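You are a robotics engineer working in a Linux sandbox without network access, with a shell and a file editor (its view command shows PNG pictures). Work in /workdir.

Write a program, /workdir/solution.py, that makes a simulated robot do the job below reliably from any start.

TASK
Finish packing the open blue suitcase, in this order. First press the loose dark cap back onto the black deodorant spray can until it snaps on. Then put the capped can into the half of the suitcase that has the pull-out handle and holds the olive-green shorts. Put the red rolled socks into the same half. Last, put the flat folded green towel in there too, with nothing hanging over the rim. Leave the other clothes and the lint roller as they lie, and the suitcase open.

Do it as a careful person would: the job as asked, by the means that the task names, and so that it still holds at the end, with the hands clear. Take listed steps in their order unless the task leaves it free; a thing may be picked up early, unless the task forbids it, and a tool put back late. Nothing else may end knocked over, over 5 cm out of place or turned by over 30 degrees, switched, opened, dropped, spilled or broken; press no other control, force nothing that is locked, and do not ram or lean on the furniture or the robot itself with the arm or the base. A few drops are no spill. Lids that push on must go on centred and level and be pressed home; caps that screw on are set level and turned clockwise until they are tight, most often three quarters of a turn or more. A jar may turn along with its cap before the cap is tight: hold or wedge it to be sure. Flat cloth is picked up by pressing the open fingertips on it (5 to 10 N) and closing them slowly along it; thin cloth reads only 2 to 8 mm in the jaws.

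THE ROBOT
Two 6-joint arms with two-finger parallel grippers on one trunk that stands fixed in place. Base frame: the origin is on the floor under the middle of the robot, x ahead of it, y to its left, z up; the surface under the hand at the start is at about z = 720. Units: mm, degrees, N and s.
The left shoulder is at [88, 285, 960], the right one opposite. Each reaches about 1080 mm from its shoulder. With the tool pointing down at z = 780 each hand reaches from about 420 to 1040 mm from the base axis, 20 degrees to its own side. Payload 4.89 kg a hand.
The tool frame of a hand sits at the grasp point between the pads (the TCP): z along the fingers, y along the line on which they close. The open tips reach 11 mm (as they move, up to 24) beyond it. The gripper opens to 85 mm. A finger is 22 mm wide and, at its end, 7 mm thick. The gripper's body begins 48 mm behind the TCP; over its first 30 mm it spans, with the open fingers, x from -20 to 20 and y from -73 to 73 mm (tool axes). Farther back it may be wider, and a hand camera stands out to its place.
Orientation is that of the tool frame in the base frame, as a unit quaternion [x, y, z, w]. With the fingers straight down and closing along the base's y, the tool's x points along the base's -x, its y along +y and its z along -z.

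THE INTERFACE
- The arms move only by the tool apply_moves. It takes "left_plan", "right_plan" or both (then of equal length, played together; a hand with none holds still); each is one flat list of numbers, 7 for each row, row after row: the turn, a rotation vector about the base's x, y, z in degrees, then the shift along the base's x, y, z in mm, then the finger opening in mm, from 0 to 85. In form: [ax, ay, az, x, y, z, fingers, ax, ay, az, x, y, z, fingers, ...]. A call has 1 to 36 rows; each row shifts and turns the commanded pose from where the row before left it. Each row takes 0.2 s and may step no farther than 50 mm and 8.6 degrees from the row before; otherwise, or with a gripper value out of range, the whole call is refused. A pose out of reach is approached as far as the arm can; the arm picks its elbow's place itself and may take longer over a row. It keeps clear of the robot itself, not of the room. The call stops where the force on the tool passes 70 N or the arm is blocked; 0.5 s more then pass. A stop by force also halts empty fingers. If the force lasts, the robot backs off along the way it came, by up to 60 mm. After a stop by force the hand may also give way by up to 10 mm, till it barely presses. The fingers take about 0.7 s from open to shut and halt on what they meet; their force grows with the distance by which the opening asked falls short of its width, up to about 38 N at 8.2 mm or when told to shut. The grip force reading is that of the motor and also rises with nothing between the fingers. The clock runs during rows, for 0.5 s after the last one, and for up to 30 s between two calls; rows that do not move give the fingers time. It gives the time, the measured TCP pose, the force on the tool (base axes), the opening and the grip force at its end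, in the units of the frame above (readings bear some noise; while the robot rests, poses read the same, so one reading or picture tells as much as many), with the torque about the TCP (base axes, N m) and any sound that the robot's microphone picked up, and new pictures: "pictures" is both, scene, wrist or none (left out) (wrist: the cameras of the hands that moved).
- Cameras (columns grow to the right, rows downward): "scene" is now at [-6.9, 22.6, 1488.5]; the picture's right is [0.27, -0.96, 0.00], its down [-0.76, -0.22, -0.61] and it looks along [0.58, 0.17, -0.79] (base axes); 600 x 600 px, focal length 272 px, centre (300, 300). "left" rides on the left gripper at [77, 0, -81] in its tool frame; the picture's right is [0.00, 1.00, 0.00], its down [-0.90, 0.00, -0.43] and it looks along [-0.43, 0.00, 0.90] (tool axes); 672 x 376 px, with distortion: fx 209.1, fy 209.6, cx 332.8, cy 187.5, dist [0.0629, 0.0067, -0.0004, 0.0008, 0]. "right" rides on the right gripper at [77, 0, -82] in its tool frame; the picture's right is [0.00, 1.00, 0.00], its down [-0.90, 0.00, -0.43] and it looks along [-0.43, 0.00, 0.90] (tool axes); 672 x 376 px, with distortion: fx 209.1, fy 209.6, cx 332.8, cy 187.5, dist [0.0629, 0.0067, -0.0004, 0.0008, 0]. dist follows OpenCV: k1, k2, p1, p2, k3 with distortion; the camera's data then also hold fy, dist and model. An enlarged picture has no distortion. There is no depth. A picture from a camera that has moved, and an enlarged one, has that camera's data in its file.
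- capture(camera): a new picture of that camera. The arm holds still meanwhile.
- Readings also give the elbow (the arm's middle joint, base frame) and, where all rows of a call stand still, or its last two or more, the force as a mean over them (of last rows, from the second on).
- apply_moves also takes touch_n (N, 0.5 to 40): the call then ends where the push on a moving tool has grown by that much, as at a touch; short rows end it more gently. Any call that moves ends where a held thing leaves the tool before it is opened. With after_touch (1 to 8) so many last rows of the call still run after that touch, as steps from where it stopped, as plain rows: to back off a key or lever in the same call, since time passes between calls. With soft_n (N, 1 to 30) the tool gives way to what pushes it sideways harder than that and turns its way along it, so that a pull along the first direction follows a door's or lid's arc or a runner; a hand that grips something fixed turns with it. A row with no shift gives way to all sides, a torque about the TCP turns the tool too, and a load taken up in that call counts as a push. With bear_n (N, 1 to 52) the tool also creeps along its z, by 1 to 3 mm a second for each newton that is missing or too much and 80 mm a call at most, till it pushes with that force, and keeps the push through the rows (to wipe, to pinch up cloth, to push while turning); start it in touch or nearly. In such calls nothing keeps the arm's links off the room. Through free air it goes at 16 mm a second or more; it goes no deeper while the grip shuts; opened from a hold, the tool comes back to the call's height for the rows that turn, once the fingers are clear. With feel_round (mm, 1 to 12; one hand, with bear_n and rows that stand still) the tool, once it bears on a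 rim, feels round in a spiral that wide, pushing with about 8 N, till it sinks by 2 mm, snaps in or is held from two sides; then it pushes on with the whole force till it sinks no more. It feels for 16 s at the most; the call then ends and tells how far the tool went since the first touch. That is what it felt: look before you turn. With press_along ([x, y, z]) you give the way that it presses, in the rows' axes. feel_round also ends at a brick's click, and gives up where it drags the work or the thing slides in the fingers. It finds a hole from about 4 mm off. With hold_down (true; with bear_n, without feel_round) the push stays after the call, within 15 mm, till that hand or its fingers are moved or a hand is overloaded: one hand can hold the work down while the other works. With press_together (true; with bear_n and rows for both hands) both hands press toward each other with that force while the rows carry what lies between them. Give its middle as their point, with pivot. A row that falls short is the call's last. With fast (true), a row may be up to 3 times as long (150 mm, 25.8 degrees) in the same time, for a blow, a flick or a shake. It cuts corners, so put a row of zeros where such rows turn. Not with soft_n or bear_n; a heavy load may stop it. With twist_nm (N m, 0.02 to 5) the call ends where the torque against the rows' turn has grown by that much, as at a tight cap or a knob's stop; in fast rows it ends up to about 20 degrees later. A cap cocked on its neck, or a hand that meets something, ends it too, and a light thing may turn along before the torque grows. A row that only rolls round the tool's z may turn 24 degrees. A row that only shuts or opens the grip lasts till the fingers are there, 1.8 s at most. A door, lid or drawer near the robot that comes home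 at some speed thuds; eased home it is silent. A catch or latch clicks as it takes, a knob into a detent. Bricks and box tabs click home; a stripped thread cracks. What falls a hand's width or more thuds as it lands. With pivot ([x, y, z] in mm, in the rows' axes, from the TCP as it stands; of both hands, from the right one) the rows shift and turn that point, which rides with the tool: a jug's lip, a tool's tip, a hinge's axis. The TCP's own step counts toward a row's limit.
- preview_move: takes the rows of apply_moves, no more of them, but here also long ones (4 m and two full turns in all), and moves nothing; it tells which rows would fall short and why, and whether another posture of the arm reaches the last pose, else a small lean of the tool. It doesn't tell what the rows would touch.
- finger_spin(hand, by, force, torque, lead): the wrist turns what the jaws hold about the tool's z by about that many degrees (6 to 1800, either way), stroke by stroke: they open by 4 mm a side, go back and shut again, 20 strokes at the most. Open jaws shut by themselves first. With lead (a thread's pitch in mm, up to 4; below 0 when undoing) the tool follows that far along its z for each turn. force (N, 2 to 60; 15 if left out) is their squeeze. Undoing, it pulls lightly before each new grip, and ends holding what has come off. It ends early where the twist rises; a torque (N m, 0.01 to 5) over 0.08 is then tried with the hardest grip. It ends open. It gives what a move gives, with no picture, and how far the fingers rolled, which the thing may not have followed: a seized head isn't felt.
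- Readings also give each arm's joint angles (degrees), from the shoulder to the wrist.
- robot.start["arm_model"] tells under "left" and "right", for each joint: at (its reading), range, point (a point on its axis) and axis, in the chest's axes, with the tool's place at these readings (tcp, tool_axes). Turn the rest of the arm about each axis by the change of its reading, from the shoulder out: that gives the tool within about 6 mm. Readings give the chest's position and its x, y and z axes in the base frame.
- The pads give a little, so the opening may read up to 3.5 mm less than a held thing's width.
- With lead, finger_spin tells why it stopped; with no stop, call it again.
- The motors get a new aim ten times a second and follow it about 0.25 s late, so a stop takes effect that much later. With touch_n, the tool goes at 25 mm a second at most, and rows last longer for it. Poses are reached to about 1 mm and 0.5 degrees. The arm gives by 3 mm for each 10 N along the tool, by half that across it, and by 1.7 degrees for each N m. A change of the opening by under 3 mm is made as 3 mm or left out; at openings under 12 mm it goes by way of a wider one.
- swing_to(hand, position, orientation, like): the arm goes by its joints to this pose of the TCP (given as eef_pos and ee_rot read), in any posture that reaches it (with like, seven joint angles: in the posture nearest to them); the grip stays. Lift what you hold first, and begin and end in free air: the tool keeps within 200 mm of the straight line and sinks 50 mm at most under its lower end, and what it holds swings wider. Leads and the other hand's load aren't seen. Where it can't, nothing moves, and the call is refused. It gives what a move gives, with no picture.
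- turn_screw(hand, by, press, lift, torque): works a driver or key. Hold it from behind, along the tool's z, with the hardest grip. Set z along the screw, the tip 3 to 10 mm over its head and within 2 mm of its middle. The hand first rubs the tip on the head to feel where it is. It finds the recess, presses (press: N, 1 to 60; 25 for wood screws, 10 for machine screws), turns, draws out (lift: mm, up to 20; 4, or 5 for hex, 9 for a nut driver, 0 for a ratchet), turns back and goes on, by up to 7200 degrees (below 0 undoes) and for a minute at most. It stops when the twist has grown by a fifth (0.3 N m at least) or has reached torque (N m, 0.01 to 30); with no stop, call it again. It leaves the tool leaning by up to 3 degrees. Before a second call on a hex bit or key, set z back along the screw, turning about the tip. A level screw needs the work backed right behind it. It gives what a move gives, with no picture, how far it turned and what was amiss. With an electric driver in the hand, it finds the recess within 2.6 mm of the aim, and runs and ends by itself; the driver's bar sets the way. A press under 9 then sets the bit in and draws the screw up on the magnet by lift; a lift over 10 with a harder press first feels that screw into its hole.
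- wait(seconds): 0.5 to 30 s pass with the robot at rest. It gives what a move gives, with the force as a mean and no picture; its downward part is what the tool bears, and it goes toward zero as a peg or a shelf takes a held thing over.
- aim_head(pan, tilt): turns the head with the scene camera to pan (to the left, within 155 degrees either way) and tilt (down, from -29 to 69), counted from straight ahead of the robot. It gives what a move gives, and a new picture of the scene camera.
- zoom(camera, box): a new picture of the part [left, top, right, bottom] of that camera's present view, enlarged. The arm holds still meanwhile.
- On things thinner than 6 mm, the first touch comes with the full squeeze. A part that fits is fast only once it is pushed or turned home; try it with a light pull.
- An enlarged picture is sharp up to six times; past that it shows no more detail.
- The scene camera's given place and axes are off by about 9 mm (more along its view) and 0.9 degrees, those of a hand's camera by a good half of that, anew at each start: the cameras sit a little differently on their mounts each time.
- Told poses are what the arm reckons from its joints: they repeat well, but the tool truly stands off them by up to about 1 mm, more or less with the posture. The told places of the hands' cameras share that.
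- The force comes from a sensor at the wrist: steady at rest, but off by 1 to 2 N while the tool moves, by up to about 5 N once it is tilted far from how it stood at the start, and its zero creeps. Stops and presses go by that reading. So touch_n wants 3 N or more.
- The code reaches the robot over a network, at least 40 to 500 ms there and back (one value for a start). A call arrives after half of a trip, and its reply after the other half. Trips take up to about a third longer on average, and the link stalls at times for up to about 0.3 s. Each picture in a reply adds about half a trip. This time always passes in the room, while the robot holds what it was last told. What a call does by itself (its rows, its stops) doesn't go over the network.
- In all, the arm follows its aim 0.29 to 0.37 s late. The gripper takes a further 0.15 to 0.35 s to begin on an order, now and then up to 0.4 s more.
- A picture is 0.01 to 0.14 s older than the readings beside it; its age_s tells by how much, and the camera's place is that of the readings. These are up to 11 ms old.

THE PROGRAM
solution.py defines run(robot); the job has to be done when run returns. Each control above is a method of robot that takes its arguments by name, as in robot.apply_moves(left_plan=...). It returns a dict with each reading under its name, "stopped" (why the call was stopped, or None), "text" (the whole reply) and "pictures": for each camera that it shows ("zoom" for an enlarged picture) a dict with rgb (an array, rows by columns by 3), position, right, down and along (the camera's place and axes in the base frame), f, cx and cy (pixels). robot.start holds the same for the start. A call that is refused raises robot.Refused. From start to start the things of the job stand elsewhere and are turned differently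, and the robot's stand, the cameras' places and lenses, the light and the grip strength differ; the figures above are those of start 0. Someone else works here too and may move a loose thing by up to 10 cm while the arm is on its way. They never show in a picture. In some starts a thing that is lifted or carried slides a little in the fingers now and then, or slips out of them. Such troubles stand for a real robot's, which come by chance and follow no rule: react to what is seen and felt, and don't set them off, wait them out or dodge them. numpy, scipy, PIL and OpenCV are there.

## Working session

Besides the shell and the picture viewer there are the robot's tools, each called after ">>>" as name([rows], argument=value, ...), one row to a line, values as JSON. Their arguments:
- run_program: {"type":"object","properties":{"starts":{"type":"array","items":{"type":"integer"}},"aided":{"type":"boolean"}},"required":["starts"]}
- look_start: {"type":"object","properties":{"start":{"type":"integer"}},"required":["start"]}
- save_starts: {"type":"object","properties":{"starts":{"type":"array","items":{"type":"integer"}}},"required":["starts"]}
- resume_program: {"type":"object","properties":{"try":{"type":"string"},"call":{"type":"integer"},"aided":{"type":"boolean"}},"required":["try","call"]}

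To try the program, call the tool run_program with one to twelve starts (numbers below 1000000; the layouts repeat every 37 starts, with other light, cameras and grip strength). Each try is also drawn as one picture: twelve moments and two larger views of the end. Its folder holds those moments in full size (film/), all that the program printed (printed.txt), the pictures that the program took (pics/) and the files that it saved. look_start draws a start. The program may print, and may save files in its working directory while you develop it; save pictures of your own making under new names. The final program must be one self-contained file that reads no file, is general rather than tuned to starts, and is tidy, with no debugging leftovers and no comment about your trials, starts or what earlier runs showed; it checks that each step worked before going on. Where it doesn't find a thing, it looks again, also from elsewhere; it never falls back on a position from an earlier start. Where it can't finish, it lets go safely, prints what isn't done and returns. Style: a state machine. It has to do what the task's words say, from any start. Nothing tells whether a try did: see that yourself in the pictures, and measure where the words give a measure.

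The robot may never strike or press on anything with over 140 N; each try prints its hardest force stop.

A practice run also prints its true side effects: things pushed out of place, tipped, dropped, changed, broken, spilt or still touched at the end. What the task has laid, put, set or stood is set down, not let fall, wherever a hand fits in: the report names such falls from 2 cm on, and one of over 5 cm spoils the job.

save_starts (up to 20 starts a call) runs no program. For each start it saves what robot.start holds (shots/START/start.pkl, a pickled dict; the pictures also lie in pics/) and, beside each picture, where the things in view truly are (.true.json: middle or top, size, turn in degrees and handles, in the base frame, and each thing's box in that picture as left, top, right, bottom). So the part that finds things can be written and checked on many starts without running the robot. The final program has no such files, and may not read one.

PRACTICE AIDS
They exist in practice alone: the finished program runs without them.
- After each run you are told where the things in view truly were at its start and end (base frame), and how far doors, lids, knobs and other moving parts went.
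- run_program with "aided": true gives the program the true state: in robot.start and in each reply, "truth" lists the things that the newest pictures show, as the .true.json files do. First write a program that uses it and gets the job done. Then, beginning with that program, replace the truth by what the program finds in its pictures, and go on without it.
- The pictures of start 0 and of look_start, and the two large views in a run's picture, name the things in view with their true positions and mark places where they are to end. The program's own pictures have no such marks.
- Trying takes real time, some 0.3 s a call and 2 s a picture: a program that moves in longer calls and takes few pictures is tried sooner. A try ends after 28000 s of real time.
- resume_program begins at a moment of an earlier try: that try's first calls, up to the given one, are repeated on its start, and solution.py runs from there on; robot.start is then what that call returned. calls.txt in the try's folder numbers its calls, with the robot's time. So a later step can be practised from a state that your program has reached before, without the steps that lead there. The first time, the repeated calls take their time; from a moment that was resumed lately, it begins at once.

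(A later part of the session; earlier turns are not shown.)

View /workdir/tmp/m.png

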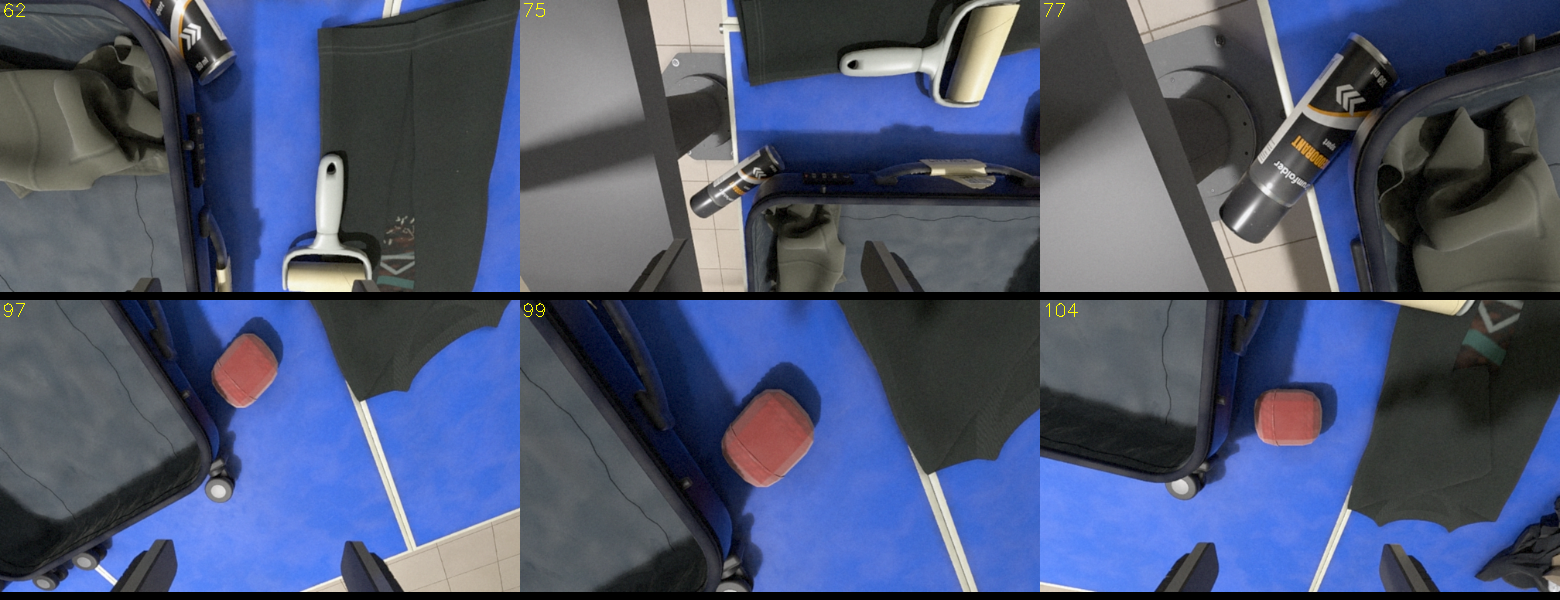

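```bash
cd /workdir && cat build.sh && wc -l src/*.py && cat src/a_head.py src/b_arm.py src/c_room.py
```

```text
#!/bin/bash
cd /workdir
cat src/[a-h]_*.py > solution.py
[ "$1" = dev ] && cat ${2:-} dev/logwrap.py >> solution.py </dev/null
python3 -m py_compile solution.py && wc -l solution.py
   88 src/a_head.py
  219 src/b_arm.py
  126 src/c_room.py
  274 src/d_picture.py
  299 src/e_eyes.py
  102 src/f_plan.py
  382 src/g_job.py
 1490 total
"""Cap the deodorant can, then pack the can, the socks and the towel into the suitcase.

Lengths are in mm, angles in degrees, forces in N; places are in the robot's base frame.
"""
import math
import re
from collections import Counter
from dataclasses import dataclass, replace
from enum import Enum, auto
from itertools import product

import cv2
import numpy as np
from scipy import ndimage, optimize
from scipy.spatial.transform import Rotation

# Sizes of the things of the job.
TABLE_Z = 720.0
RADIUS = 24.0                   # of the can and of its cap
CAP_HEIGHT = 43.0
BODY_HEIGHT = 124.0             # the cap's seat on the can
COLLAR_HEIGHT = 141.0           # the metal ring round the nozzle
COLLAR_RADIUS = 16.0
BARE_HEIGHT = 154.0
CAPPED_HEIGHT = BODY_HEIGHT + CAP_HEIGHT
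SOCKS_RADIUS = 28.0
SOCKS_LENGTH = 76.0
TOWEL_SIZE = (300.0, 210.0)
TOWEL_THICKNESS = 9.0
HALF_SIZE = np.array([547.0, 395.0])    # one half of the suitcase, over its rim
HALF_GAP = 6.0
CORNER_RADIUS = 56.0
WALL = 10.5
WHEEL = (310.0, 145.0)          # along and across a half
FITTINGS = ((0.0, 210.0, 28.0), (168.0, 76.0, 6.0))     # side handle and lock: middle, length and depth on the wall
RIM_Z = TABLE_Z + 120.0
LINING_Z = TABLE_Z + 26.0
SHORTS_Z = LINING_Z + 40.0

# The robot's build.
SHOULDER_Z = 960.0
UPPER_ARM, FOREARM = 425.0, 392.0
WRIST_SIDE, WRIST_AHEAD, WRIST_TO_TCP = 134.0, 100.0, 242.0
OPEN = 85.0
CLEAR_Z = TABLE_Z + CAPPED_HEIGHT + 5.0     # just above all that stands on the table
TRAVEL_Z = TABLE_Z + 235.0

UP = np.array([0.0, 0.0, 1.0])


# ---------------------------------------------------------------- geometry

def unit(v):
    return np.asarray(v, float) / np.linalg.norm(v)


def heading(degrees):
    """Level unit vector with this azimuth."""
    return np.array([math.cos(math.radians(degrees)), math.sin(math.radians(degrees)), 0.0])


def azimuth(v):
    return math.degrees(math.atan2(v[1], v[0]))


def at_height(p, z):
    return np.array([p[0], p[1], z], float)


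def apart(p, q):
    """Level distance between two places."""
    return math.hypot(p[0] - q[0], p[1] - q[1])


def turned(axis, degrees):
    return Rotation.from_rotvec(unit(axis) * degrees, degrees=True).as_matrix()


def tool_axes(camera_side, tilt=0.0):
    """Tool pointing down with its camera toward this azimuth, its tip then swung that way by tilt."""
    x = heading(camera_side)
    y = np.cross(-UP, x)
    return turned(y, tilt) @ np.column_stack([x, y, -UP])


def tip_reach(opening):
    """How far the fingertips stand beyond the TCP."""
    return 24.0 - 13.0 * (opening / OPEN) ** 2


# ---------------------------------------------------------------- the arms

class Failed(Exception):
    """A step did not work out; the message says why."""


class Slipped(Failed):
    """What a hand held has left its fingers."""

    def __init__(self, name, place):
        super().__init__(f"the {name} slipped out of the fingers")
        self.name, self.place = name, place


class Arm:
    """One arm: its reach, its motions and its latest readings."""

    def __init__(self, link, name):
        self.link, self.name = link, name
        self.side = 1.0 if name == "left" else -1.0
        self.base = np.array([60.0, 420.0 * self.side, SHOULDER_Z])
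        self.opening = OPEN
        self.holding = None
        self.missed = []                # poses at which a grasp went wrong
        self.rest = (np.array([430.0, 640.0 * self.side, 1100.0]), tool_axes(180.0))

    def reading(self, key):
        return self.link.readings[f"{self.name}_{key}"]

    @property
    def place(self):
        return np.array(self.reading("eef_pos"), float)

    @property
    def axes(self):
        return Rotation.from_quat(self.reading("ee_rot")).as_matrix()

    @property
    def width(self):
        return float(self.reading("gripper_width"))

    def _wrist(self, place, pointing):
        """The wrist's centre, the arm plane's outward and sideways directions, and the wrist's axis."""
        centre = place - WRIST_TO_TCP * pointing
        distance = max(apart(centre, self.base), WRIST_SIDE)
        outward = heading(azimuth(centre - self.base) + self.side * math.degrees(math.asin(WRIST_SIDE / distance)))
        sideways = np.cross(UP, outward)
        return centre, outward, sideways, np.cross(pointing, sideways)

    def roll(self, place, axes):
        """The last joint's angle at a pose."""
        zero = -unit(self._wrist(place, axes[:, 2])[3])
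        return math.degrees(math.atan2(np.cross(zero, axes[:, 0]) @ axes[:, 2], zero @ axes[:, 0]))

    def ease(self, place, axes):
        """How far a pose lies inside the arm's reach, roughly in mm; below 0 it lies outside."""
        centre, outward, _, axis = self._wrist(place, axes[:, 2])
        arm = centre - WRIST_AHEAD * unit(axis) - self.base
        stretch = math.hypot(arm @ outward, arm[2])
        return min(UPPER_ARM + FOREARM - 3.0 - stretch, stretch - 180.0, apart(centre, self.base) - 215.0,
                   3.0 * (170.0 - abs(self.roll(place, axes))), 200.0 * (np.linalg.norm(axis) - 0.35))

    def misses(self, place, axes):
        """How often a grasp at much this pose has gone wrong."""
        return sum(np.linalg.norm(place - p) < 20.0 and np.trace(axes.T @ a) > 2.95 for p, a in self.missed)

    def shape(self, place, axes, opening):
        """Balls (centres, radii) that cover the hand, its camera and the wrist at a pose."""
        half, tip = opening / 2.0, tip_reach(opening)
        finger = [(x, half + 4.0, tip - z, 5.0) for x in (-6.0, 6.0) for z in (5.0, 17.0, 29.0)]
        finger += [(0.0, half + 11.0, tip - 42.0, 14.0), (0.0, 0.75 * half + 22.0, tip - 62.0, 20.0),
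                   (0.0, 0.25 * half + 42.0, -76.0, 20.0), (0.0, 20.0, -70.0, 20.0)]
        balls = np.array([(x, s * y, z, r) for x, y, z, r in finger for s in (-1.0, 1.0)]
                         + [(0.0, 0.0, -112.0, 42.0), (0.0, 0.0, -160.0, 46.0), (0.0, 0.0, -WRIST_TO_TCP, 62.0),
                            (82.0, 0.0, -93.0, 26.0), (55.0, 0.0, -110.0, 14.0)])
        centre, _, sideways, axis = self._wrist(place, axes[:, 2])
        inner = centre - WRIST_AHEAD * unit(axis)
        joints = [inner, inner + self.side * 127.0 * sideways]
        return np.vstack([place + balls[:, :3] @ axes.T, joints]), np.append(balls[:, 3], [62.0, 62.0])

    def _between(self, start, end, share):
        """The pose part way between two others, the last joint turning within its range."""
        (p0, a0), (p1, a1) = start, end
        place, pointing = p0 + share * (p1 - p0), unit(a0[:, 2] + share * (a1[:, 2] - a0[:, 2]))
        roll = (1.0 - share) * self.roll(p0, a0) + share * self.roll(p1, a1)
        x = turned(pointing, roll) @ -unit(self._wrist(place, pointing)[3])
        return place, np.column_stack([x, np.cross(pointing, x), pointing])

    def _leg(self, start, end, step):
        """Rows from one pose to another."""
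        turn = Rotation.from_matrix(end[1] @ start[1].T).as_rotvec(degrees=True)
        if np.linalg.norm(turn) < 30.0 and abs(self.roll(*start) - self.roll(*end)) < 180.0:
            count = max(1, math.ceil(np.linalg.norm(end[0] - start[0]) / step), math.ceil(np.linalg.norm(turn) / 7.0))
            return [[*(turn / count), *((end[0] - start[0]) / count), self.opening]] * count
        count = max(4, math.ceil(np.linalg.norm(end[0] - start[0]) / step))
        while True:
            poses = [self._between(start, end, share) for share in np.linspace(0.0, 1.0, count + 1)]
            rows = [[*Rotation.from_matrix(b[1] @ a[1].T).as_rotvec(degrees=True), *(b[0] - a[0]), self.opening]
                    for a, b in zip(poses, poses[1:])]
            if max(np.linalg.norm(row[:3]) for row in rows) <= 8.0:
                return rows
            count += 2

    def _play(self, rows, **options):
        """Runs rows, in as many calls as they need, and tells why they stopped early, if they did."""
        for first in range(0, len(rows), 36):
            plan = [float(v) for row in rows[first:first + 36] for v in row]
            stopped = self.link.call("apply_moves", **{f"{self.name}_plan": plan}, **options)["stopped"]
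            if self.holding and ("left the tool" in (stopped or "") or self.width < self.holding[1]):
                name, self.holding = self.holding[0], None
                raise Slipped(name, self.place)
            if stopped:
                return stopped
        return None

    def _rows(self, poses, step):
        rows, last = [], (self.place, self.axes)
        for place, axes in poses:
            pose = (np.array(place, float), last[1] if axes is None else axes)
            rows += self._leg(last, pose, step)
            last = pose
        return rows

    def follow(self, poses, step=45.0):
        """Goes through poses (place, axes or None) in free air."""
        stopped = self._play(self._rows(poses, step))
        if stopped and np.linalg.norm(self.place - poses[-1][0]) > 10.0:
            raise Failed(f"the {self.name} arm was stopped on its way ({stopped})")

    def go(self, place, axes=None, step=45.0):
        self.follow([(place, axes)], step)

    def settle(self, place, axes):
        """Goes to a pose and takes up what is left of the way."""
        self.go(place, axes, 25.0)
        if np.linalg.norm(self.place - place) > 1.2:
            self.go(place, axes, 25.0)

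    def feel_to(self, place, force, step=5.0):
        """Moves slowly toward a place; tells whether it touched something first."""
        touched = self._play(self._rows([(place, None)], step), touch_n=force) is not None
        if not touched and np.linalg.norm(self.place - place) > 10.0:
            raise Failed(f"the {self.name} arm fell short of its aim")
        return touched

    def bear(self, force, rows, openings=()):
        """Pushes along the tool with this force, standing still or while the fingers shut."""
        plan = [[0.0] * 6 + [self.opening]] * rows + [[0.0] * 6 + [width] for width in openings]
        self.opening = plan[-1][-1]
        self._play(plan, bear_n=force)

    def drag(self, shift, force):
        """Moves level while it pushes down with this force."""
        self._play(self._rows([(self.place + shift, None)], 4.0), bear_n=force)

    def fingers(self, opening):
        """Opens or shuts the fingers and waits till they rest."""
        self.opening = float(opening)
        self._play([[0.0] * 6 + [self.opening]])
        if abs(self.width - opening) > 2.0 and self.reading("grasp_force") < 15.0:
            self.link.call("wait", seconds=0.8)

    def let_go(self, opening):
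        self.holding = None
        self.fingers(opening)

    def travel(self, place, axes, height=TRAVEL_Z, step=45.0):
        """Goes to a pose by a way that keeps at least this high; down among the things it feels its way."""
        centres, radii = self.shape(place, axes, self.opening)
        above = place + max(CLEAR_Z - (centres[:, 2] - radii).min(), 0.0) * UP
        start, poses = self.place, []
        if apart(start, place) > 25.0 or Rotation.from_matrix(axes @ self.axes.T).magnitude() > 0.2:
            if start[2] < height - 5.0:
                poses.append((at_height(start, height), None))
            if above[2] < height - 5.0:
                poses.append((at_height(place, height), axes))
        self.follow(poses + [(above, axes)], step)
        if above[2] > place[2] + 1.0 and self.feel_to(place, 6.0):
            raise Failed(f"the {self.name} hand met something on its way down")

    def park(self):
        if np.linalg.norm(self.place - self.rest[0]) > 5.0:
            self.travel(*self.rest)


class Link:
    """Passes calls on to the robot, keeps its latest readings and sounds, and lets one arm work at a time."""

    def __init__(self, robot):
        self.robot = robot
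        self.readings = dict(robot.start)
        self.heard = []
        self.arms = Arm(self, "left"), Arm(self, "right")

    @property
    def snapped(self):
        """Whether the cap was heard to snap on, and not to pop off since."""
        return self.heard[-1:] == ["snap"]

    def use(self, arm):
        if arm is not self.arm:
            self.arm.park()
        self.arm = arm
        return arm

    def park(self):
        for arm in self.arms:
            arm.park()

    def call(self, control, **arguments):
        reply = getattr(self.robot, control)(**arguments)
        self.readings.update(reply)
        for line in reply["text"].splitlines():
            if line.startswith("heard"):
                self.heard += re.findall("snap|pop", line)
        return reply


# ---------------------------------------------------------------- the room

@dataclass
class Thing:
    """Where a loose thing lies."""
    centre: np.ndarray
    axis: np.ndarray            # toward the head of the can or the cap, else its long way
    shape: object = None
    sure: bool = True           # whether the picture left no doubt that it is the thing

    @property
    def upright(self):
        """Whether it stands on one of its ends."""
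        return abs(self.axis[2]) > 0.9

    @property
    def top(self):
        return self.centre + (self.shape.length / 2.0 if self.upright else self.shape.radius) * UP

    def shifted(self, shift):
        return replace(self, centre=self.centre + shift)

    def same(self, other):
        """Whether another look showed the same shape in much the same place."""
        return (other is not None and self.shape is other.shape and self.upright == other.upright
                and apart(self.centre, other.centre) < 25.0)

    def spine(self):
        """Places along its axis, from foot to head."""
        half = max(self.shape.length / 2.0 - self.shape.radius, 0.0)
        return self.centre + np.linspace(-half, half, 5)[:, None] * self.axis

    def posts(self):
        """Upright posts (x, y, radius, top) that cover it."""
        if self.upright:
            foot = self.centre[2] - self.shape.length / 2.0
            return [(*self.centre[:2], radius, foot + height + 4.0) for height, radius in self.shape.profile[1:]]
        return [(x, y, self.shape.radius + 3.0, z + self.shape.radius) for x, y, z in self.spine()]


@dataclass
class Cloth(Thing):
    """Where a cloth lies, and the places that it covers."""
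    places: np.ndarray = None
    flat: bool = False


@dataclass
class Half:
    """One half of the open suitcase."""
    centre: np.ndarray
    yaw: float                  # of its long side, pointing away from the robot
    hinge: float = -1.0         # the side on which the other half lies: +1 left, -1 right
    shorts: tuple = (0.0, 0.0)  # the lowest and the highest (along, across) that the shorts cover

    def point(self, along, across, z=RIM_Z):
        return at_height(self.centre + along * heading(self.yaw) + across * heading(self.yaw + 90.0), z)

    def local(self, points):
        offset = np.asarray(points, float)[..., :2] - self.centre[:2]
        return offset @ np.column_stack([heading(self.yaw)[:2], heading(self.yaw + 90.0)[:2]])

    def other(self):
        return Half(self.point(0.0, self.hinge * (HALF_SIZE[1] + HALF_GAP), 0.0), self.yaw, -self.hinge)

    def rim(self, inset=0.0):
        """Points along the rim, so far within its outer edge, and its direction at each."""
        (a, b), shares = HALF_SIZE / 2.0 - CORNER_RADIUS, np.linspace(-1.0, 1.0, 10)
        marks = [(a, share * b, 0.0) for share in shares] + [(share * a, b, 90.0) for share in shares]
        marks += [(a, b, 30.0), (a, b, 60.0), (-a, b, 120.0), (-a, b, 150.0)]
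        marks += [(-along, -across, angle + 180.0) for along, across, angle in marks]
        points = [self.point(x, y) + (CORNER_RADIUS - inset) * heading(self.yaw + angle) for x, y, angle in marks]
        return np.array(points), np.array([heading(self.yaw + angle + 90.0) for _, _, angle in marks])

    def outside(self, points):
        """Level distance of points from the rim's outer edge, below 0 within it."""
        q = np.abs(self.local(points)) - (HALF_SIZE / 2.0 - CORNER_RADIUS)
        return np.linalg.norm(np.maximum(q, 0.0), axis=-1) + np.minimum(q.max(axis=-1), 0.0) - CORNER_RADIUS

    def beside(self, points):
        """Level distance of points from the whole suitcase, below 0 within it."""
        return np.minimum(self.outside(points), self.other().outside(points))

    def holds(self, points, margin=0.0):
        return bool(np.all(self.outside(points) < -WALL - margin))

    def near_edge(self, place):
        """Whether a place is level with the suitcase's near end, and so close to the table's front edge."""
        return self.local(place)[0] < -200.0

    def wheels(self):
        """Where the wheels may be, at either end."""
        return [half.point(end * WHEEL[0], side * WHEEL[1])
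                for half in (self, self.other()) for end in (-1.0, 1.0) for side in (-1.0, 1.0)]

    def floor(self, points):
        """The height of what lies under points: the table, the lining or the shorts."""
        local = self.local(points)
        on_shorts = np.all((local > self.shorts[0]) & (local < self.shorts[1]), axis=-1)
        return np.where(on_shorts, SHORTS_Z, np.where(self.beside(points) < 0.0, LINING_Z, TABLE_Z))

    def _obstacles(self, points, posts):
        """The level distance of each point from the walls, their fittings and each upright post; and their tops."""
        along, across = self.local(points).T
        outward = -self.hinge * across - HALF_SIZE[1] / 2.0
        fittings = np.min([np.maximum(np.abs(np.abs(along) - middle) - length / 2.0,
                                      np.abs(outward - depth / 2.0) - depth / 2.0)
                           for middle, length, depth in FITTINGS], axis=0)
        walls = np.abs(self.beside(points) + WALL / 2.0) - WALL / 2.0
        posts = np.reshape(posts, (-1, 4))
        to_posts = np.linalg.norm(points[:, None, :2] - posts[:, :2], axis=2) - posts[:, 2]
        return np.column_stack([walls, fittings, to_posts]), np.array([RIM_Z, RIM_Z, *posts[:, 3]])

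    def level_gap(self, points, posts):
        return self._obstacles(points, posts)[0].min(axis=1)

    def clearance(self, balls, posts):
        """The least gap between balls and the floor or any obstacle."""
        centres, radii = balls
        level, tops = self._obstacles(centres, posts)
        above = centres[:, 2:] - tops
        gaps = np.where(level > 0.0, np.hypot(level, np.maximum(above, 0.0)), np.maximum(level, above)).min(axis=1)
        over_floor = centres[:, 2] - self.floor(centres) + np.where(radii > 15.0, -10.0, 8.0)
        return float((np.minimum(gaps, over_floor) - radii).min())
```

```bash
cd /workdir && cat src/d_picture.py src/e_eyes.py
```

```text
# ---------------------------------------------------------------- pictures

class Picture:
    """An undistorted picture together with the pose of its camera."""

    def __init__(self, data, error=np.zeros(6), cast=np.zeros(2)):
        self.rgb = np.asarray(data["rgb"], np.float32)
        self.smooth = cv2.GaussianBlur(self.rgb, (0, 0), 1.8)
        self.white = np.percentile(self.smooth, 99.5) + 1.0
        self.told = np.array(data["position"], float), np.array([data["right"], data["down"], data["along"]], float)
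        self.focal = float(data["f"])
        self.middle = np.array([data["cx"], data["cy"]], float) - 0.5
        self.cast = cast
        self._edges = {}
        self.correct(error)

    def correct(self, error):
        """Sets the camera's pose off the told one by a shift and a turn about its own axes."""
        position, frame = self.told
        self.position = position + error[:3] @ frame
        self.frame = Rotation.from_rotvec(error[3:], degrees=True).as_matrix().T @ frame

    def pixels(self, points):
        seen = (points - self.position) @ self.frame.T
        return self.middle + self.focal * seen[..., :2] / np.maximum(seen[..., 2:], 1.0)

    def scale(self, point):
        """Pixels for each mm at a place."""
        return self.focal / max((point - self.position) @ self.frame[2], 50.0)

    def shows(self, points):
        pixels = self.pixels(points)
        return np.all((pixels >= 0.0) & (pixels <= np.array(self.rgb.shape[1::-1]) - 1.0), axis=-1)

    @staticmethod
    def sample(image, pixels):
        """The image's values at any array of pixels; zero beyond its border."""
        flat = pixels.reshape(-1, 2).astype(np.float32)
        grid = np.pad(flat, ((0, -len(flat) % 1024), (0, 0))).reshape(-1, 1024, 2)
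        values = cv2.remap(image, grid, None, cv2.INTER_LINEAR)
        return values.reshape(-1, *image.shape[2:])[:len(flat)].reshape(*pixels.shape[:-1], *image.shape[2:])

    def tints(self, points):
        """How much redder and how much bluer than green places are, as logarithms, less the camera's cast."""
        logs = np.log(self.sample(self.smooth, self.pixels(points)) + 4.0)
        return logs[..., 0] - logs[..., 1] - self.cast[0], logs[..., 2] - logs[..., 1] - self.cast[1]

    def paleness(self, points):
        """How near to white the picture is at places, from 0 to 1."""
        return self.sample(self.smooth, self.pixels(points)).min(axis=-1) / self.white

    def edges(self, blur, crisp):
        """Edge directions as doubled-angle vectors: up to 1 long on a clear edge, or (crisp) growing with contrast."""
        key = (round(max(blur, 0.8), 1), crisp)
        if key not in self._edges:
            smooth = cv2.GaussianBlur(np.sqrt(self.rgb + 6.0), (0, 0), key[0])
            du, dv = (cv2.Sobel(smooth, cv2.CV_32F, *order) for order in ((1, 0), (0, 1)))
            uu, vv, uv = (du * du).sum(axis=2), (dv * dv).sum(axis=2), (du * dv).sum(axis=2)
            power = uu + vv + 6.0 * np.percentile(uu + vv, 35) + (0.6 / key[0]) ** 2
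            self._edges[key] = np.dstack([uu - vv, 2.0 * uv]) / (power ** (0.7 if crisp else 1.0))[..., None]
        return self._edges[key]

    def agreement(self, outline, blur, crisp=False):
        """How well outlines (points, their directions, their weights) lie on the picture's edges."""
        points, directions, weights = outline
        pixels = self.pixels(points)
        run = self.pixels(points + directions) - pixels
        du, dv = run[..., 0], run[..., 1]
        edge = self.sample(self.edges(blur, crisp), pixels)
        along = (edge[..., 0] * (dv * dv - du * du) - edge[..., 1] * 2.0 * du * dv) / (du * du + dv * dv + 1e-9)
        return (along * weights).sum(axis=-1) / weights.sum(axis=-1)

    def contrast(self, inner, outer):
        """How much lighter sets of places are than others, from -1 to 1; blue counts as dark."""
        light, dark = (self.sample(self.smooth, self.pixels(points))[..., 0].mean(axis=-1) for points in (inner, outer))
        return (light - dark) / (light + dark + 10.0)


def grid(centre, reach, step):
    """Places on a level square grid round a centre."""
    steps = np.arange(-math.ceil(reach / step), math.ceil(reach / step) + 1) * step
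    return centre + np.stack(np.broadcast_arrays(steps[:, None], steps[None, :], 0.0), axis=-1)


@dataclass(frozen=True)
class Shape:
    """A turned solid: corners (height, radius) of its profile from foot to head, and how much each ring counts."""
    profile: tuple
    ring_weights: tuple
    side_weight: float
    look: object = None         # scores its skin when it lies

    @property
    def length(self):
        return self.profile[-1][0]

    @property
    def radius(self):
        return self.profile[0][1]

    def outline(self, centres, axis, eye, count=24):
        """The edges that an eye sees of the solid at each of these centres."""
        centres = np.asarray(centres, float)[..., None, :]
        corners = np.array([(0.0, 0.0), *self.profile, (self.length, 0.0)]) - (self.length / 2.0, 0.0)
        faces = np.diff(corners, axis=0)
        first = unit(np.cross(axis, (0.6, 0.48, 0.64)))
        angles = np.linspace(0.0, 2.0 * math.pi, count, endpoint=False)[:, None]
        spokes = np.cos(angles) * first + np.sin(angles) * np.cross(axis, first)
        parts = []
        for (height, radius), before, after, weight in zip(corners[1:], faces, faces[1:], self.ring_weights):
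            if weight:
                points = centres + height * axis + radius * spokes
                facing = [((eye - points) * (rise * spokes - widening * axis)).sum(axis=-1) > 0.0
                          for rise, widening in (before, after)]
                parts.append((points, np.cross(axis, spokes), weight * (facing[0] | facing[1])))
        toward = eye - centres - ((eye - centres) @ axis)[..., None] * axis
        distance = np.maximum(np.linalg.norm(toward, axis=-1, keepdims=True), 1e-3)
        near = np.minimum(RADIUS / distance, 1.0)
        straight = max(height for height, radius in self.profile if radius >= RADIUS - 1.0)
        heights = np.linspace(0.05, 0.95, count // 2)[:, None] * straight + corners[1][0]
        for side in (-1.0, 1.0):
            spoke = (near * toward + side * np.sqrt(1.0 - near ** 2) * np.cross(axis, toward)) / distance
            slant = np.clip(2.0 * (distance - RADIUS) / np.linalg.norm(eye - centres, axis=-1, keepdims=True), 0.0, 1.0)
            parts.append((centres + heights * axis + RADIUS * spoke, axis, self.side_weight * slant[..., 0]))
        return (np.concatenate([points for points, _, _ in parts], axis=-2),
                np.concatenate([np.broadcast_to(way, points.shape[-2:]) for points, way, _ in parts]),
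                np.concatenate([np.broadcast_to(weight, points.shape[:-1]) for points, _, weight in parts], axis=-1))

    def score(self, picture, centres, axis, blur, count=48, crisp=False):
        """How well the solid at each of these centres fits a picture: by its edges, and by its skin if it lies."""
        def skin(heights, asides):
            side = np.cross(axis, eye - centres[..., None, :])
            side /= np.linalg.norm(side, axis=-1, keepdims=True)
            along, aside = (marks.reshape(-1, 1) for marks in np.meshgrid(heights, asides))
            front = centres[..., None, :] + 0.7 * RADIUS * np.cross(side, axis)
            return front + (along - self.length / 2.0) * axis + aside * side

        eye, centres = picture.position, np.asarray(centres, float)
        blur *= picture.scale(centres.reshape(-1, 3).mean(axis=0))
        score = picture.agreement(self.outline(centres, axis, eye, count), blur, crisp)
        return score + self.look(picture, skin, axis, blur) if abs(axis[2]) < 0.5 else score


def labelled(picture, skin, axis, blur):
    """The can's label is lighter than the can above it and than what lies beside it."""
    label = skin((15, 35, 55, 75, 95), (-15, 0, 15))
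    darker = skin((112, 132, 152), (-16, 16)), skin((25, 55, 85), (-32, 32))
    lack = np.min([picture.contrast(label, places) for places in darker], axis=0) - 0.25
    return np.minimum(lack, 0.15 * lack)


def glossy(picture, skin, axis, blur):
    """The cap is dark grey, and shaded in streaks along its axis."""
    places = skin((8, 21, 34), (-16, -8, 0, 8, 16))
    colour = np.clip(np.hypot(*picture.tints(places)) - 0.25, 0.0, 0.6).mean(axis=-1)
    pallor = np.maximum(np.percentile(picture.paleness(places), 30.0, axis=-1) - 0.2, 0.0)
    return 0.25 * picture.agreement((places, axis, np.ones(15)), blur) - 0.05 - colour - 3.0 * pallor


BARE_CAN = Shape(((0.0, RADIUS), (BODY_HEIGHT, RADIUS), (137.0, COLLAR_RADIUS), (COLLAR_HEIGHT, COLLAR_RADIUS),
                  (COLLAR_HEIGHT, 13.0), (COLLAR_HEIGHT, 8.0), (BARE_HEIGHT, 8.0)),
                 (0.7, 0.7, 0, 1, 0.7, 0, 1), 1.5, labelled)
CAN_TOP = Shape(BARE_CAN.profile, (0, 0, 0, 1, 0.7, 0, 1), 0.0)
CAPPED_CAN = Shape(((0.0, RADIUS), (BODY_HEIGHT - 1.0, RADIUS), (CAPPED_HEIGHT - 5.0, RADIUS - 1.0),
                    (CAPPED_HEIGHT, 0.0)), (0.8, 0.5, 1, 0), 1.5, labelled)
CAP = Shape(((0.0, RADIUS), (CAP_HEIGHT - 3.0, RADIUS - 0.5), (CAP_HEIGHT - 1.0, RADIUS - 1.5), (CAP_HEIGHT, 0.0)),
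            (1, 0, 1, 0), 1.4, glossy)
SOCKS = Shape(((0.0, SOCKS_RADIUS), (SOCKS_LENGTH, SOCKS_RADIUS)), (1, 1), 1.0)


def fit(picture, thing):
    """How well a thing fits a picture, up to 1."""
    return float(thing.shape.score(picture, thing.centre, thing.axis, 0.8))


def polish(picture, thing, reach, senses=(1.0,)):
    """Shifts a guess till it fits a picture best; one that lies is also turned, and slid along in these senses."""
    def choose(places, axes, blur):
        scores = np.array([shape.score(picture, places, way, blur, crisp=thing.upright) for way in axes])
        way, place = np.unravel_index(scores.argmax(), scores.shape)
        return places[place], axes[way]

    centre, axis, shape = thing.centre, thing.axis, thing.shape
    for step in (reach / 3.0, reach / 9.0, reach / 27.0):
        turns = [0] if thing.upright else range(-3, 4)
        axes = [turned(UP, turn * step * 160.0 / shape.length) @ axis for turn in turns]
        centre, axis = choose(grid(centre, 3.0 * step, step).reshape(-1, 3), axes, max(0.6 * step, 0.5))
        if not thing.upright:
            slides = np.linspace(-0.4, 0.4, 101)[:, None] * shape.length * axis
            centre, axis = choose(centre + slides, [sense * axis for sense in senses], 0.8)
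    return Thing(centre, axis, shape)


def matches(picture, half, shape, centre, reach, lying=False, count=6):
    """The best matches of a shape that stands or lies on the floor within reach of a place."""
    step = 5.0 if lying else 3.0
    axes = [heading(angle) for angle in range(0, 360, 12)] if lying else [UP]
    places = grid(centre, reach, step)
    places[..., 2] = half.floor(places) + (RADIUS if lying else shape.length / 2.0)
    inside = picture.shows(places) & (np.linalg.norm((places - centre)[..., :2], axis=-1) <= reach + step)
    if not inside.any():
        return []
    scores = np.full((len(axes), *inside.shape), -2.0)
    for layer, axis in zip(scores, axes):
        layer[inside] = np.concatenate([shape.score(picture, part, axis, 0.5 * step, 16)
                                        for part in np.array_split(places[inside], 1 + inside.sum() // 4000)])
    tops = np.argwhere((scores == ndimage.maximum_filter(scores, size=(3, 7, 7))) & inside)
    tops = tops[np.argsort(-scores[tuple(tops.T)])[:count]]
    found = [polish(picture, Thing(places[row, column], axes[way], shape), 1.3 * step, (1.0, -1.0))
             for way, row, column in tops]
    return sorted(found, key=lambda thing: -fit(picture, thing))


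def fit_suitcase(picture, half, reach, turn):
    """Moves a half within reach, and turns it within turn, till both halves' rims sit best; gives (score, half)."""
    def agreement(places, yaw, blur, crisp):
        model = Half(np.zeros(3), yaw, half.hinge)
        points, directions = np.concatenate([model.rim(), model.rim(WALL), model.other().rim()], axis=1)
        outline = places + points, directions, np.repeat([1.0, 0.8, 0.4], len(points) // 3)
        return picture.agreement(outline, blur * picture.scale(half.point(0.0, 0.0)), crisp)

    step = min(reach / 16.0, 12.0)
    while step > 0.6:
        places = grid(half.centre, reach, step).reshape(-1, 1, 3)
        yaws = half.yaw + grid(np.zeros(3), turn, step / 4.0)[0, :, 1]
        scores = np.array([agreement(places, yaw, 0.5 * step, step < 6.0) for yaw in yaws])
        yaw, place = np.unravel_index(scores.argmax(), scores.shape)
        half = replace(half, centre=places[place, 0], yaw=float(yaws[yaw]))
        reach, turn, step = 1.6 * step, 0.3 * step, 0.3 * step
    return float(agreement(half.centre, half.yaw, 1.5, False)), half


COLOURS = {
    "red": lambda red, blue, pale: (red > 0.35) & (blue > -0.4) & (red - blue > 0.3),
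    "green": lambda red, blue, pale: ((red + blue) * np.maximum(pale / 0.35, 1.0) < -0.28) & (red < 0.0) & (blue < 0.0),
    "olive": lambda red, blue, pale: (np.abs(red) < 0.13) & (blue < -0.11),
    "blue": lambda red, blue, pale: (red < -0.2) & (blue > 0.35),
}
LINING_TINTS = (-0.08, 0.05)
PATCH_STEP = 2.0


def coloured(picture, colour, places):
    """Which places a picture shows in a colour; glare weakens a tint."""
    return COLOURS[colour](*picture.tints(places), picture.paleness(places)) & picture.shows(places)


def patch(picture, colour, centre, reach):
    """The places, level with centre and within reach of it, that the largest patch of a colour covers."""
    places = grid(centre, reach, PATCH_STEP)
    mask = ndimage.binary_closing(coloured(picture, colour, places))
    labels, count = ndimage.label(ndimage.binary_opening(mask, iterations=3))
    return places[labels == 1 + np.bincount(labels.ravel(), minlength=2)[1:].argmax()]


def shows_table(picture, thing):
    """Whether the blue of the table is seen where a thing's top would hide it; its sides may mirror that blue."""
    places = thing.top + np.linspace(-0.42, 0.42, 9)[:, None] * thing.shape.length * at_height(thing.axis, 0.0)
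    return coloured(picture, "blue", places).sum() >= 2


def clutter(picture, half, thing):
    """Posts on whatever is pale close round a thing that lies on the table."""
    places = grid(at_height(thing.centre, TABLE_Z + 20.0), 120.0, 3.0)
    gaps = np.linalg.norm((places[..., None, :] - thing.spine())[..., :2], axis=-1).min(axis=-1) - thing.shape.radius
    pale = ndimage.binary_opening((picture.paleness(places) > 0.4) & (gaps > 5.0) & (gaps < 50.0)
                                  & (half.beside(places) > 20.0), iterations=2)
    return [(x, y, 3.0, TABLE_Z + 28.0) for x, y, _ in places[::2, ::2][pale[::2, ::2]]]


def area(places):
    return len(places) * PATCH_STEP ** 2


# ---------------------------------------------------------------- the cameras

class Camera:
    """A camera that takes enlarged pictures of places, corrected for how it truly sits and for its colour cast."""
< truncated lines 281-296 >
        places = np.concatenate([grid(part.point(0.0, 0.0, LINING_Z), 120.0, 6.0) for part in (half, half.other())])
        places = places[picture.shows(places)]
        if len(places):
            self.cast = picture.cast = picture.cast + np.median(picture.tints(places), axis=1) - LINING_TINTS


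class HeadCamera(Camera):
    def picture(self, place, reach):
        """A picture of all within reach of a place; the head turns to it if need be."""
        way = place - self.plain.position
        if not self.plain.shows(grid(place, reach, reach)).all() and unit(way) @ self.plain.frame[2] < 0.97:
            tilt = math.degrees(math.atan2(-way[2], math.hypot(way[0], way[1])))
            reply = self.link.call("aim_head", pan=azimuth(way), tilt=min(tilt, 68.0))
            self.plain = Picture(reply["pictures"]["scene"])
        return self._zoom(place, reach)

    def learn(self, seen, true):
        """Shifts the camera's pose so that what was seen at one place would be seen at its true one."""
        self.error[:3] += self.plain.frame @ at_height(true - seen, 0.0)


class HandCamera(Camera):
    def __init__(self, link, arm):
        super().__init__(link, arm.name)
        self.arm = arm
        self.mount = (self.plain.position - arm.place) @ arm.axes, self.plain.frame @ arm.axes

    def picture(self, place, reach):
        self.plain.position = self.arm.place + self.arm.axes @ self.mount[0]
        self.plain.frame = self.mount[1] @ self.arm.axes.T
        return self._zoom(place, reach)

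    def pose_over(self, place, height, side, back=0.0, aside=0.0):
        """The tool's pose that puts the camera so high over a place, and so far back and aside from it."""
        axes = tool_axes(side)
        return place + height * UP + axes @ (np.array([back, aside, 0.0]) - self.mount[0]), axes

    def calibrate(self, half, can):
        """Finds how the camera truly sits from five looks at the bare can's top; gives the can's place."""
        def poses(side):
            top = at_height(can, TABLE_Z + COLLAR_HEIGHT)
            return [self.pose_over(top, height, side + turn, back, aside) for height, turn, back, aside in (
                (230, -90, 0, 0), (165, 0, 120, 0), (165, 0, 40, 100), (165, 0, 40, -100), (160, 90, 0, 0))]

        side = max(range(0, 360, 15), key=lambda side: min(self.link.use(self.arm).ease(*pose) for pose in poses(side)))
        pictures, tops = [], []
        for index in range(5):
            self.arm.travel(*poses(side)[index], height=TABLE_Z + 205.0)
            pictures.append(self.picture(at_height(can, TABLE_Z + COLLAR_HEIGHT), 55.0 if index else 90.0))
            tops.append(best(pictures[-1], matches(pictures[-1], half, CAN_TOP, can, 30.0 if index else 70.0), 0.3))
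            if not tops[-1]:
                raise Failed("the can's top was not seen where the can had stood")
            can = tops[0].centre

        def misfit(guess, pixels):
            top, misses = at_height(guess[6:], TABLE_Z + COLLAR_HEIGHT), []
            for picture, pixel in zip(pictures, pixels):
                picture.correct(guess[:6])
                misses.append((picture.pixels(top) - pixel) / picture.scale(top))
            return np.concatenate([*misses, 0.4 * guess[:6] / (4.0, 4.0, 6.0, 0.5, 0.5, 0.5)])

        for _ in range(2):
            pixels = [picture.pixels(at_height(top.centre, TABLE_Z + COLLAR_HEIGHT))
                      for picture, top in zip(pictures, tops)]
            solution = optimize.least_squares(misfit, np.concatenate([np.zeros(6), can[:2]]), args=(pixels,))
            can = at_height(solution.x[6:], can[2])
            tops = [polish(picture, Thing(can, UP, CAN_TOP), 4.0) for picture in pictures]
        if max(apart(top.centre, can) for top in tops) > 2.0 or np.median(list(map(fit, pictures, tops))) < 0.5:
            raise Failed("the looks at the can's top do not agree")
        self.error = solution.x[:6]
        return can


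def best(picture, things, least):
    """The thing whose outline fits best, if it fits at least so well."""
    winner = max(things, key=lambda thing: fit(picture, thing), default=None)
    return winner if winner and fit(picture, winner) >= least else None


class Eyes:
    """Finds the suitcase and the loose things, and remembers where they were last seen."""

    TABLE_VIEWS = [np.array([520.0, y, TABLE_Z + 50.0]) for y in (50.0, 550.0, -450.0)]
    SWEEP = [np.array([x, y, TABLE_Z + 30.0]) for x in (330.0, 590.0, 850.0) for y in np.arange(-680.0, 800.0, 240.0)]

    def __init__(self, link):
        self.link = link
        self.head = HeadCamera(link, "scene")
        self.hands = {arm: HandCamera(link, arm) for arm in link.arms}
        self.half = None
        self.seen = {}
        self.clutter = []               # round the thing that was spotted last

    # What one picture shows.

    def _solid(self, picture, place, reach, standing, lying, possible=lambda thing: True):
        """The best match of a shape that stands or, unless that is a sure one, lies; each is (shapes, sure fit)."""
        found = []
        for (shapes, _), lies in ((standing, False), (lying, True)):
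            found += [thing for shape in shapes for thing in matches(picture, self.half, shape, place, reach, lies)
                      if possible(thing) and not shows_table(picture, thing)]
            thing = best(picture, found, 0.5)
            if thing and fit(picture, thing) > (standing if thing.upright else lying)[1]:
                return thing
        return thing and replace(thing, sure=False)

    def _can(self, picture, place, reach):
        shapes = BARE_CAN, CAPPED_CAN
        return self._solid(picture, place, reach, (shapes, 0.62), (shapes[self.link.snapped:], 0.55))

    def _cap(self, picture, place, reach):
        def possible(cap):
            """The can's top and the suitcase's wheels look much like the cap."""
            sight = cap.centre + np.linspace(0.0, 0.6, 40)[:, None, None] * (picture.position - cap.centre)
            return (np.linalg.norm(sight - self.seen["can"].spine(), axis=-1).min() > RADIUS + 12.0
                    and min(apart(cap.centre, wheel) for wheel in self.half.wheels()) > 55.0)

        return self._solid(picture, place, reach, ([CAP], 0.68), ([CAP], 0.6), possible)

    def _socks(self, picture, place, reach):
        places = patch(picture, "red", at_height(place, self.half.floor(place) + SOCKS_RADIUS), reach + 50.0)
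        if not 0.3 < area(places) / (2.0 * SOCKS_RADIUS * SOCKS_LENGTH) < 2.0:
            return None
        long_way = np.linalg.eigh(np.cov(places[:, :2].T))[1][:, 1]
        return Thing(places.mean(axis=0), heading(azimuth(long_way)), SOCKS)

    def _towel(self, picture, place, reach):
        places = patch(picture, "green", at_height(place, TABLE_Z + TOWEL_THICKNESS), reach + 200.0)
        if area(places) < 0.15 * np.prod(TOWEL_SIZE):
            return None
        centre, size, angle = cv2.minAreaRect(places[:, :2].astype(np.float32))
        centre = at_height(centre, places[0, 2])
        flat = (np.abs(np.sort(size) - np.sort(TOWEL_SIZE)).max() < 30.0 and area(places) > 0.85 * np.prod(size)
                and self.half.beside(places).min() > 0.0)
        return Cloth(centre, heading(angle + 90.0 * (size[1] > size[0])), places=places, flat=flat)

    def spot(self, name, camera, place, reach):
        """Takes a picture and gives the thing that it shows within reach of a place, or None."""
        picture = camera.picture(place, reach + {"towel": 150.0, "can": 50.0}.get(name, 25.0))
        thing = getattr(self, f"_{name}")(picture, place, reach)
        lies = thing and name in ("can", "cap") and not thing.upright
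        self.clutter = clutter(picture, self.half, thing) if lies else []
        return thing

    # Looking round.

    def over(self, place, height=330.0, sides=range(0, 360, 15), back=30.0):
        """Brings a hand's camera over a place, the left one where it reaches; gives that camera."""
        options = []
        for arm, camera in self.hands.items():
            for side in sides:
                for extra in (0.0, 120.0, 260.0):
                    pose = camera.pose_over(at_height(place, TABLE_Z), height, side, back + extra)
                    turn = abs(arm.roll(*pose) - arm.roll(arm.place, arm.axes))
                    merit = 5.0 * min(arm.ease(*pose), 15.0) + 40.0 * arm.side - 0.4 * extra - 0.05 * turn
                    inland = self.half.local(pose[0])[0] if arm.holding else 0.0
                    options.append((merit + 0.2 * inland, camera, pose))
        _, camera, pose = max(options, key=lambda option: option[0])
        arm = self.link.use(camera.arm)
        arm.opening = arm.opening if arm.holding else OPEN
        arm.travel(*pose)
        return camera

    def _above(self, name, place):
        """Brings a hand's camera to where it sees the whole of a thing that is at a place."""
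        return self.over(place, 430.0, back=80.0) if name == "towel" else self.over(place)

    def _looks(self, name):
        """Cameras, places and reaches to try in turn for a thing, nearest to where it was last seen first."""
        last = self.seen.get(name) or (self.seen["can"] if name == "cap" else None)
        near = last.centre if last else self.half.point(0.0, -self.half.hinge * 300.0)
        if last:
            yield self._above(name, near), near, 140.0
        views = [(self.head, place, 380.0) for place in self.TABLE_VIEWS]
        views += [(camera, at_height(arm.rest[0], TABLE_Z), 220.0) for arm, camera in self.hands.items()]
        for view in sorted(views, key=lambda view: apart(view[1], near)):
            self.link.park()
            yield view
        for place in sorted(self.SWEEP, key=lambda place: apart(place, near)):
            yield self.over(place, 370.0, back=90.0), place, 180.0

    def _remember(self, name, thing):
        """Notes where a thing is; pictures do not tell the cap's two ends apart, so they keep their sense."""
        if name == "cap" and name in self.seen and thing.axis @ self.seen[name].axis < -0.7:
            thing.axis = -thing.axis
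        self.seen[name] = thing
        return thing

    def lose(self, name, place):
        """Notes that a thing has come down somewhere under a place."""
        self.seen[name] = replace(self.seen[name], centre=at_height(place, self.half.floor(place) + RADIUS))

    def find(self, name):
        """Searches for a thing till a hand's camera has seen it from above, beyond doubt or as it was seen before."""
        known = self.seen.get(name)
        for camera, place, reach in self._looks(name):
            thing = self.spot(name, camera, place, reach)
            for _ in range(3):
                if thing is None:
                    break
                if camera is not self.head and apart(thing.centre, place) < 35.0 and (thing.sure or thing.same(known)):
                    return self._remember(name, thing)
                known, place = thing if thing.sure else known, thing.centre
                camera = self._above(name, place)
                thing = self.spot(name, camera, place, 70.0)
        raise Failed(f"the {name} was not found")

    def check(self, name, reach=60.0):
        """Looks at a thing again from where the working hand is; gives how far it is from where it was seen."""
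        old, camera = self.seen[name], self.hands[self.link.arm]
        if name in ("can", "cap"):
            picture = camera.picture(old.centre, reach + 0.3 * old.shape.length)
            if old.upright:
                new = best(picture, matches(picture, self.half, old.shape, old.centre, reach), 0.35)
            else:
                new = best(picture, [polish(picture, old, 9.0)], 0.35)
        else:
            new = self.spot(name, camera, old.centre, reach)
        if new is None:
            raise Failed(f"the {name} is no longer where it was seen")
        return apart(old.centre, self._remember(name, new).centre)

    def find_suitcase(self):
        """Finds the half that holds the shorts, roughly: with the head's camera, or else with a hand's."""
        self.link.park()
        for by_head, place in product((True, False), self.TABLE_VIEWS):
            camera = self.head if by_head else self.over(place, 480.0, [90.0], 150.0)
            picture = camera.picture(place, 600.0)
            for turn in (12.0, 90.0):
                score, half = fit_suitcase(picture, Half(at_height(place, 0.0), 0.0), 360.0, turn)
                if score > 0.4:
                    camera.balance(picture, half)
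                    for part in (half, half.other()):
                        if area(self._shorts(picture, part)) > 8000.0:
                            self.half = part
                            return
        raise Failed("the suitcase with the shorts was not found")

    @staticmethod
    def _shorts(picture, half):
        places = patch(picture, "olive", half.point(0.0, 0.0, SHORTS_Z), HALF_SIZE[1] / 2.0 + 50.0)
        return places[half.outside(places) < -WALL]

    def overview(self):
        """Looks into the half from above and measures its rim anew; gives the picture."""
        half, free = self.half, -self.half.hinge
        camera = self.over(half.point(0.0, 0.0), 480.0, [half.yaw + 90.0 * free], 150.0)
        picture = camera.picture(half.point(0.0, 20.0 * free), 420.0)
        score, half = fit_suitcase(picture, half, 40.0, 3.0)
        if score < 0.35:
            raise Failed("the suitcase's rim was not seen where it had been")
        self.half = half
        return picture

    def survey(self):
        """Finds the suitcase and the can, and learns how the cameras sit."""
        self.find_suitcase()
        rough = self.half
        can = self.find("can")
        if can.upright and can.shape is BARE_CAN:
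            can.centre = self.hands[self.link.arm].calibrate(self.half, can.centre)
        picture = self.overview()
        self.hands[self.link.arm].balance(picture, self.half)
        shorts = self._shorts(picture, self.half)
        if not len(shorts):
            raise Failed("the shorts were not seen in the suitcase")
        self.half.shorts = tuple(np.percentile(self.half.local(shorts), (2.0, 98.0), axis=0))
        self.head.learn(rough.centre, self.half.centre)

    def free_places(self, near):
        """Places on the bare table with room round them, the nearest first."""
        self.link.park()
        places = grid(at_height(self.TABLE_VIEWS[0] + (50.0, 200.0, 0.0), TABLE_Z), 400.0, 4.0)
        picture = self.head.picture(places.mean(axis=(0, 1)), 450.0)
        bare = ndimage.binary_closing(coloured(picture, "blue", places), iterations=3)
        room = 4.0 * ndimage.distance_transform_edt(bare & (self.half.beside(places) > 10.0))
        return sorted(places[::4, ::4][room[::4, ::4] > 52.0], key=lambda place: apart(place, near))[:25]
```

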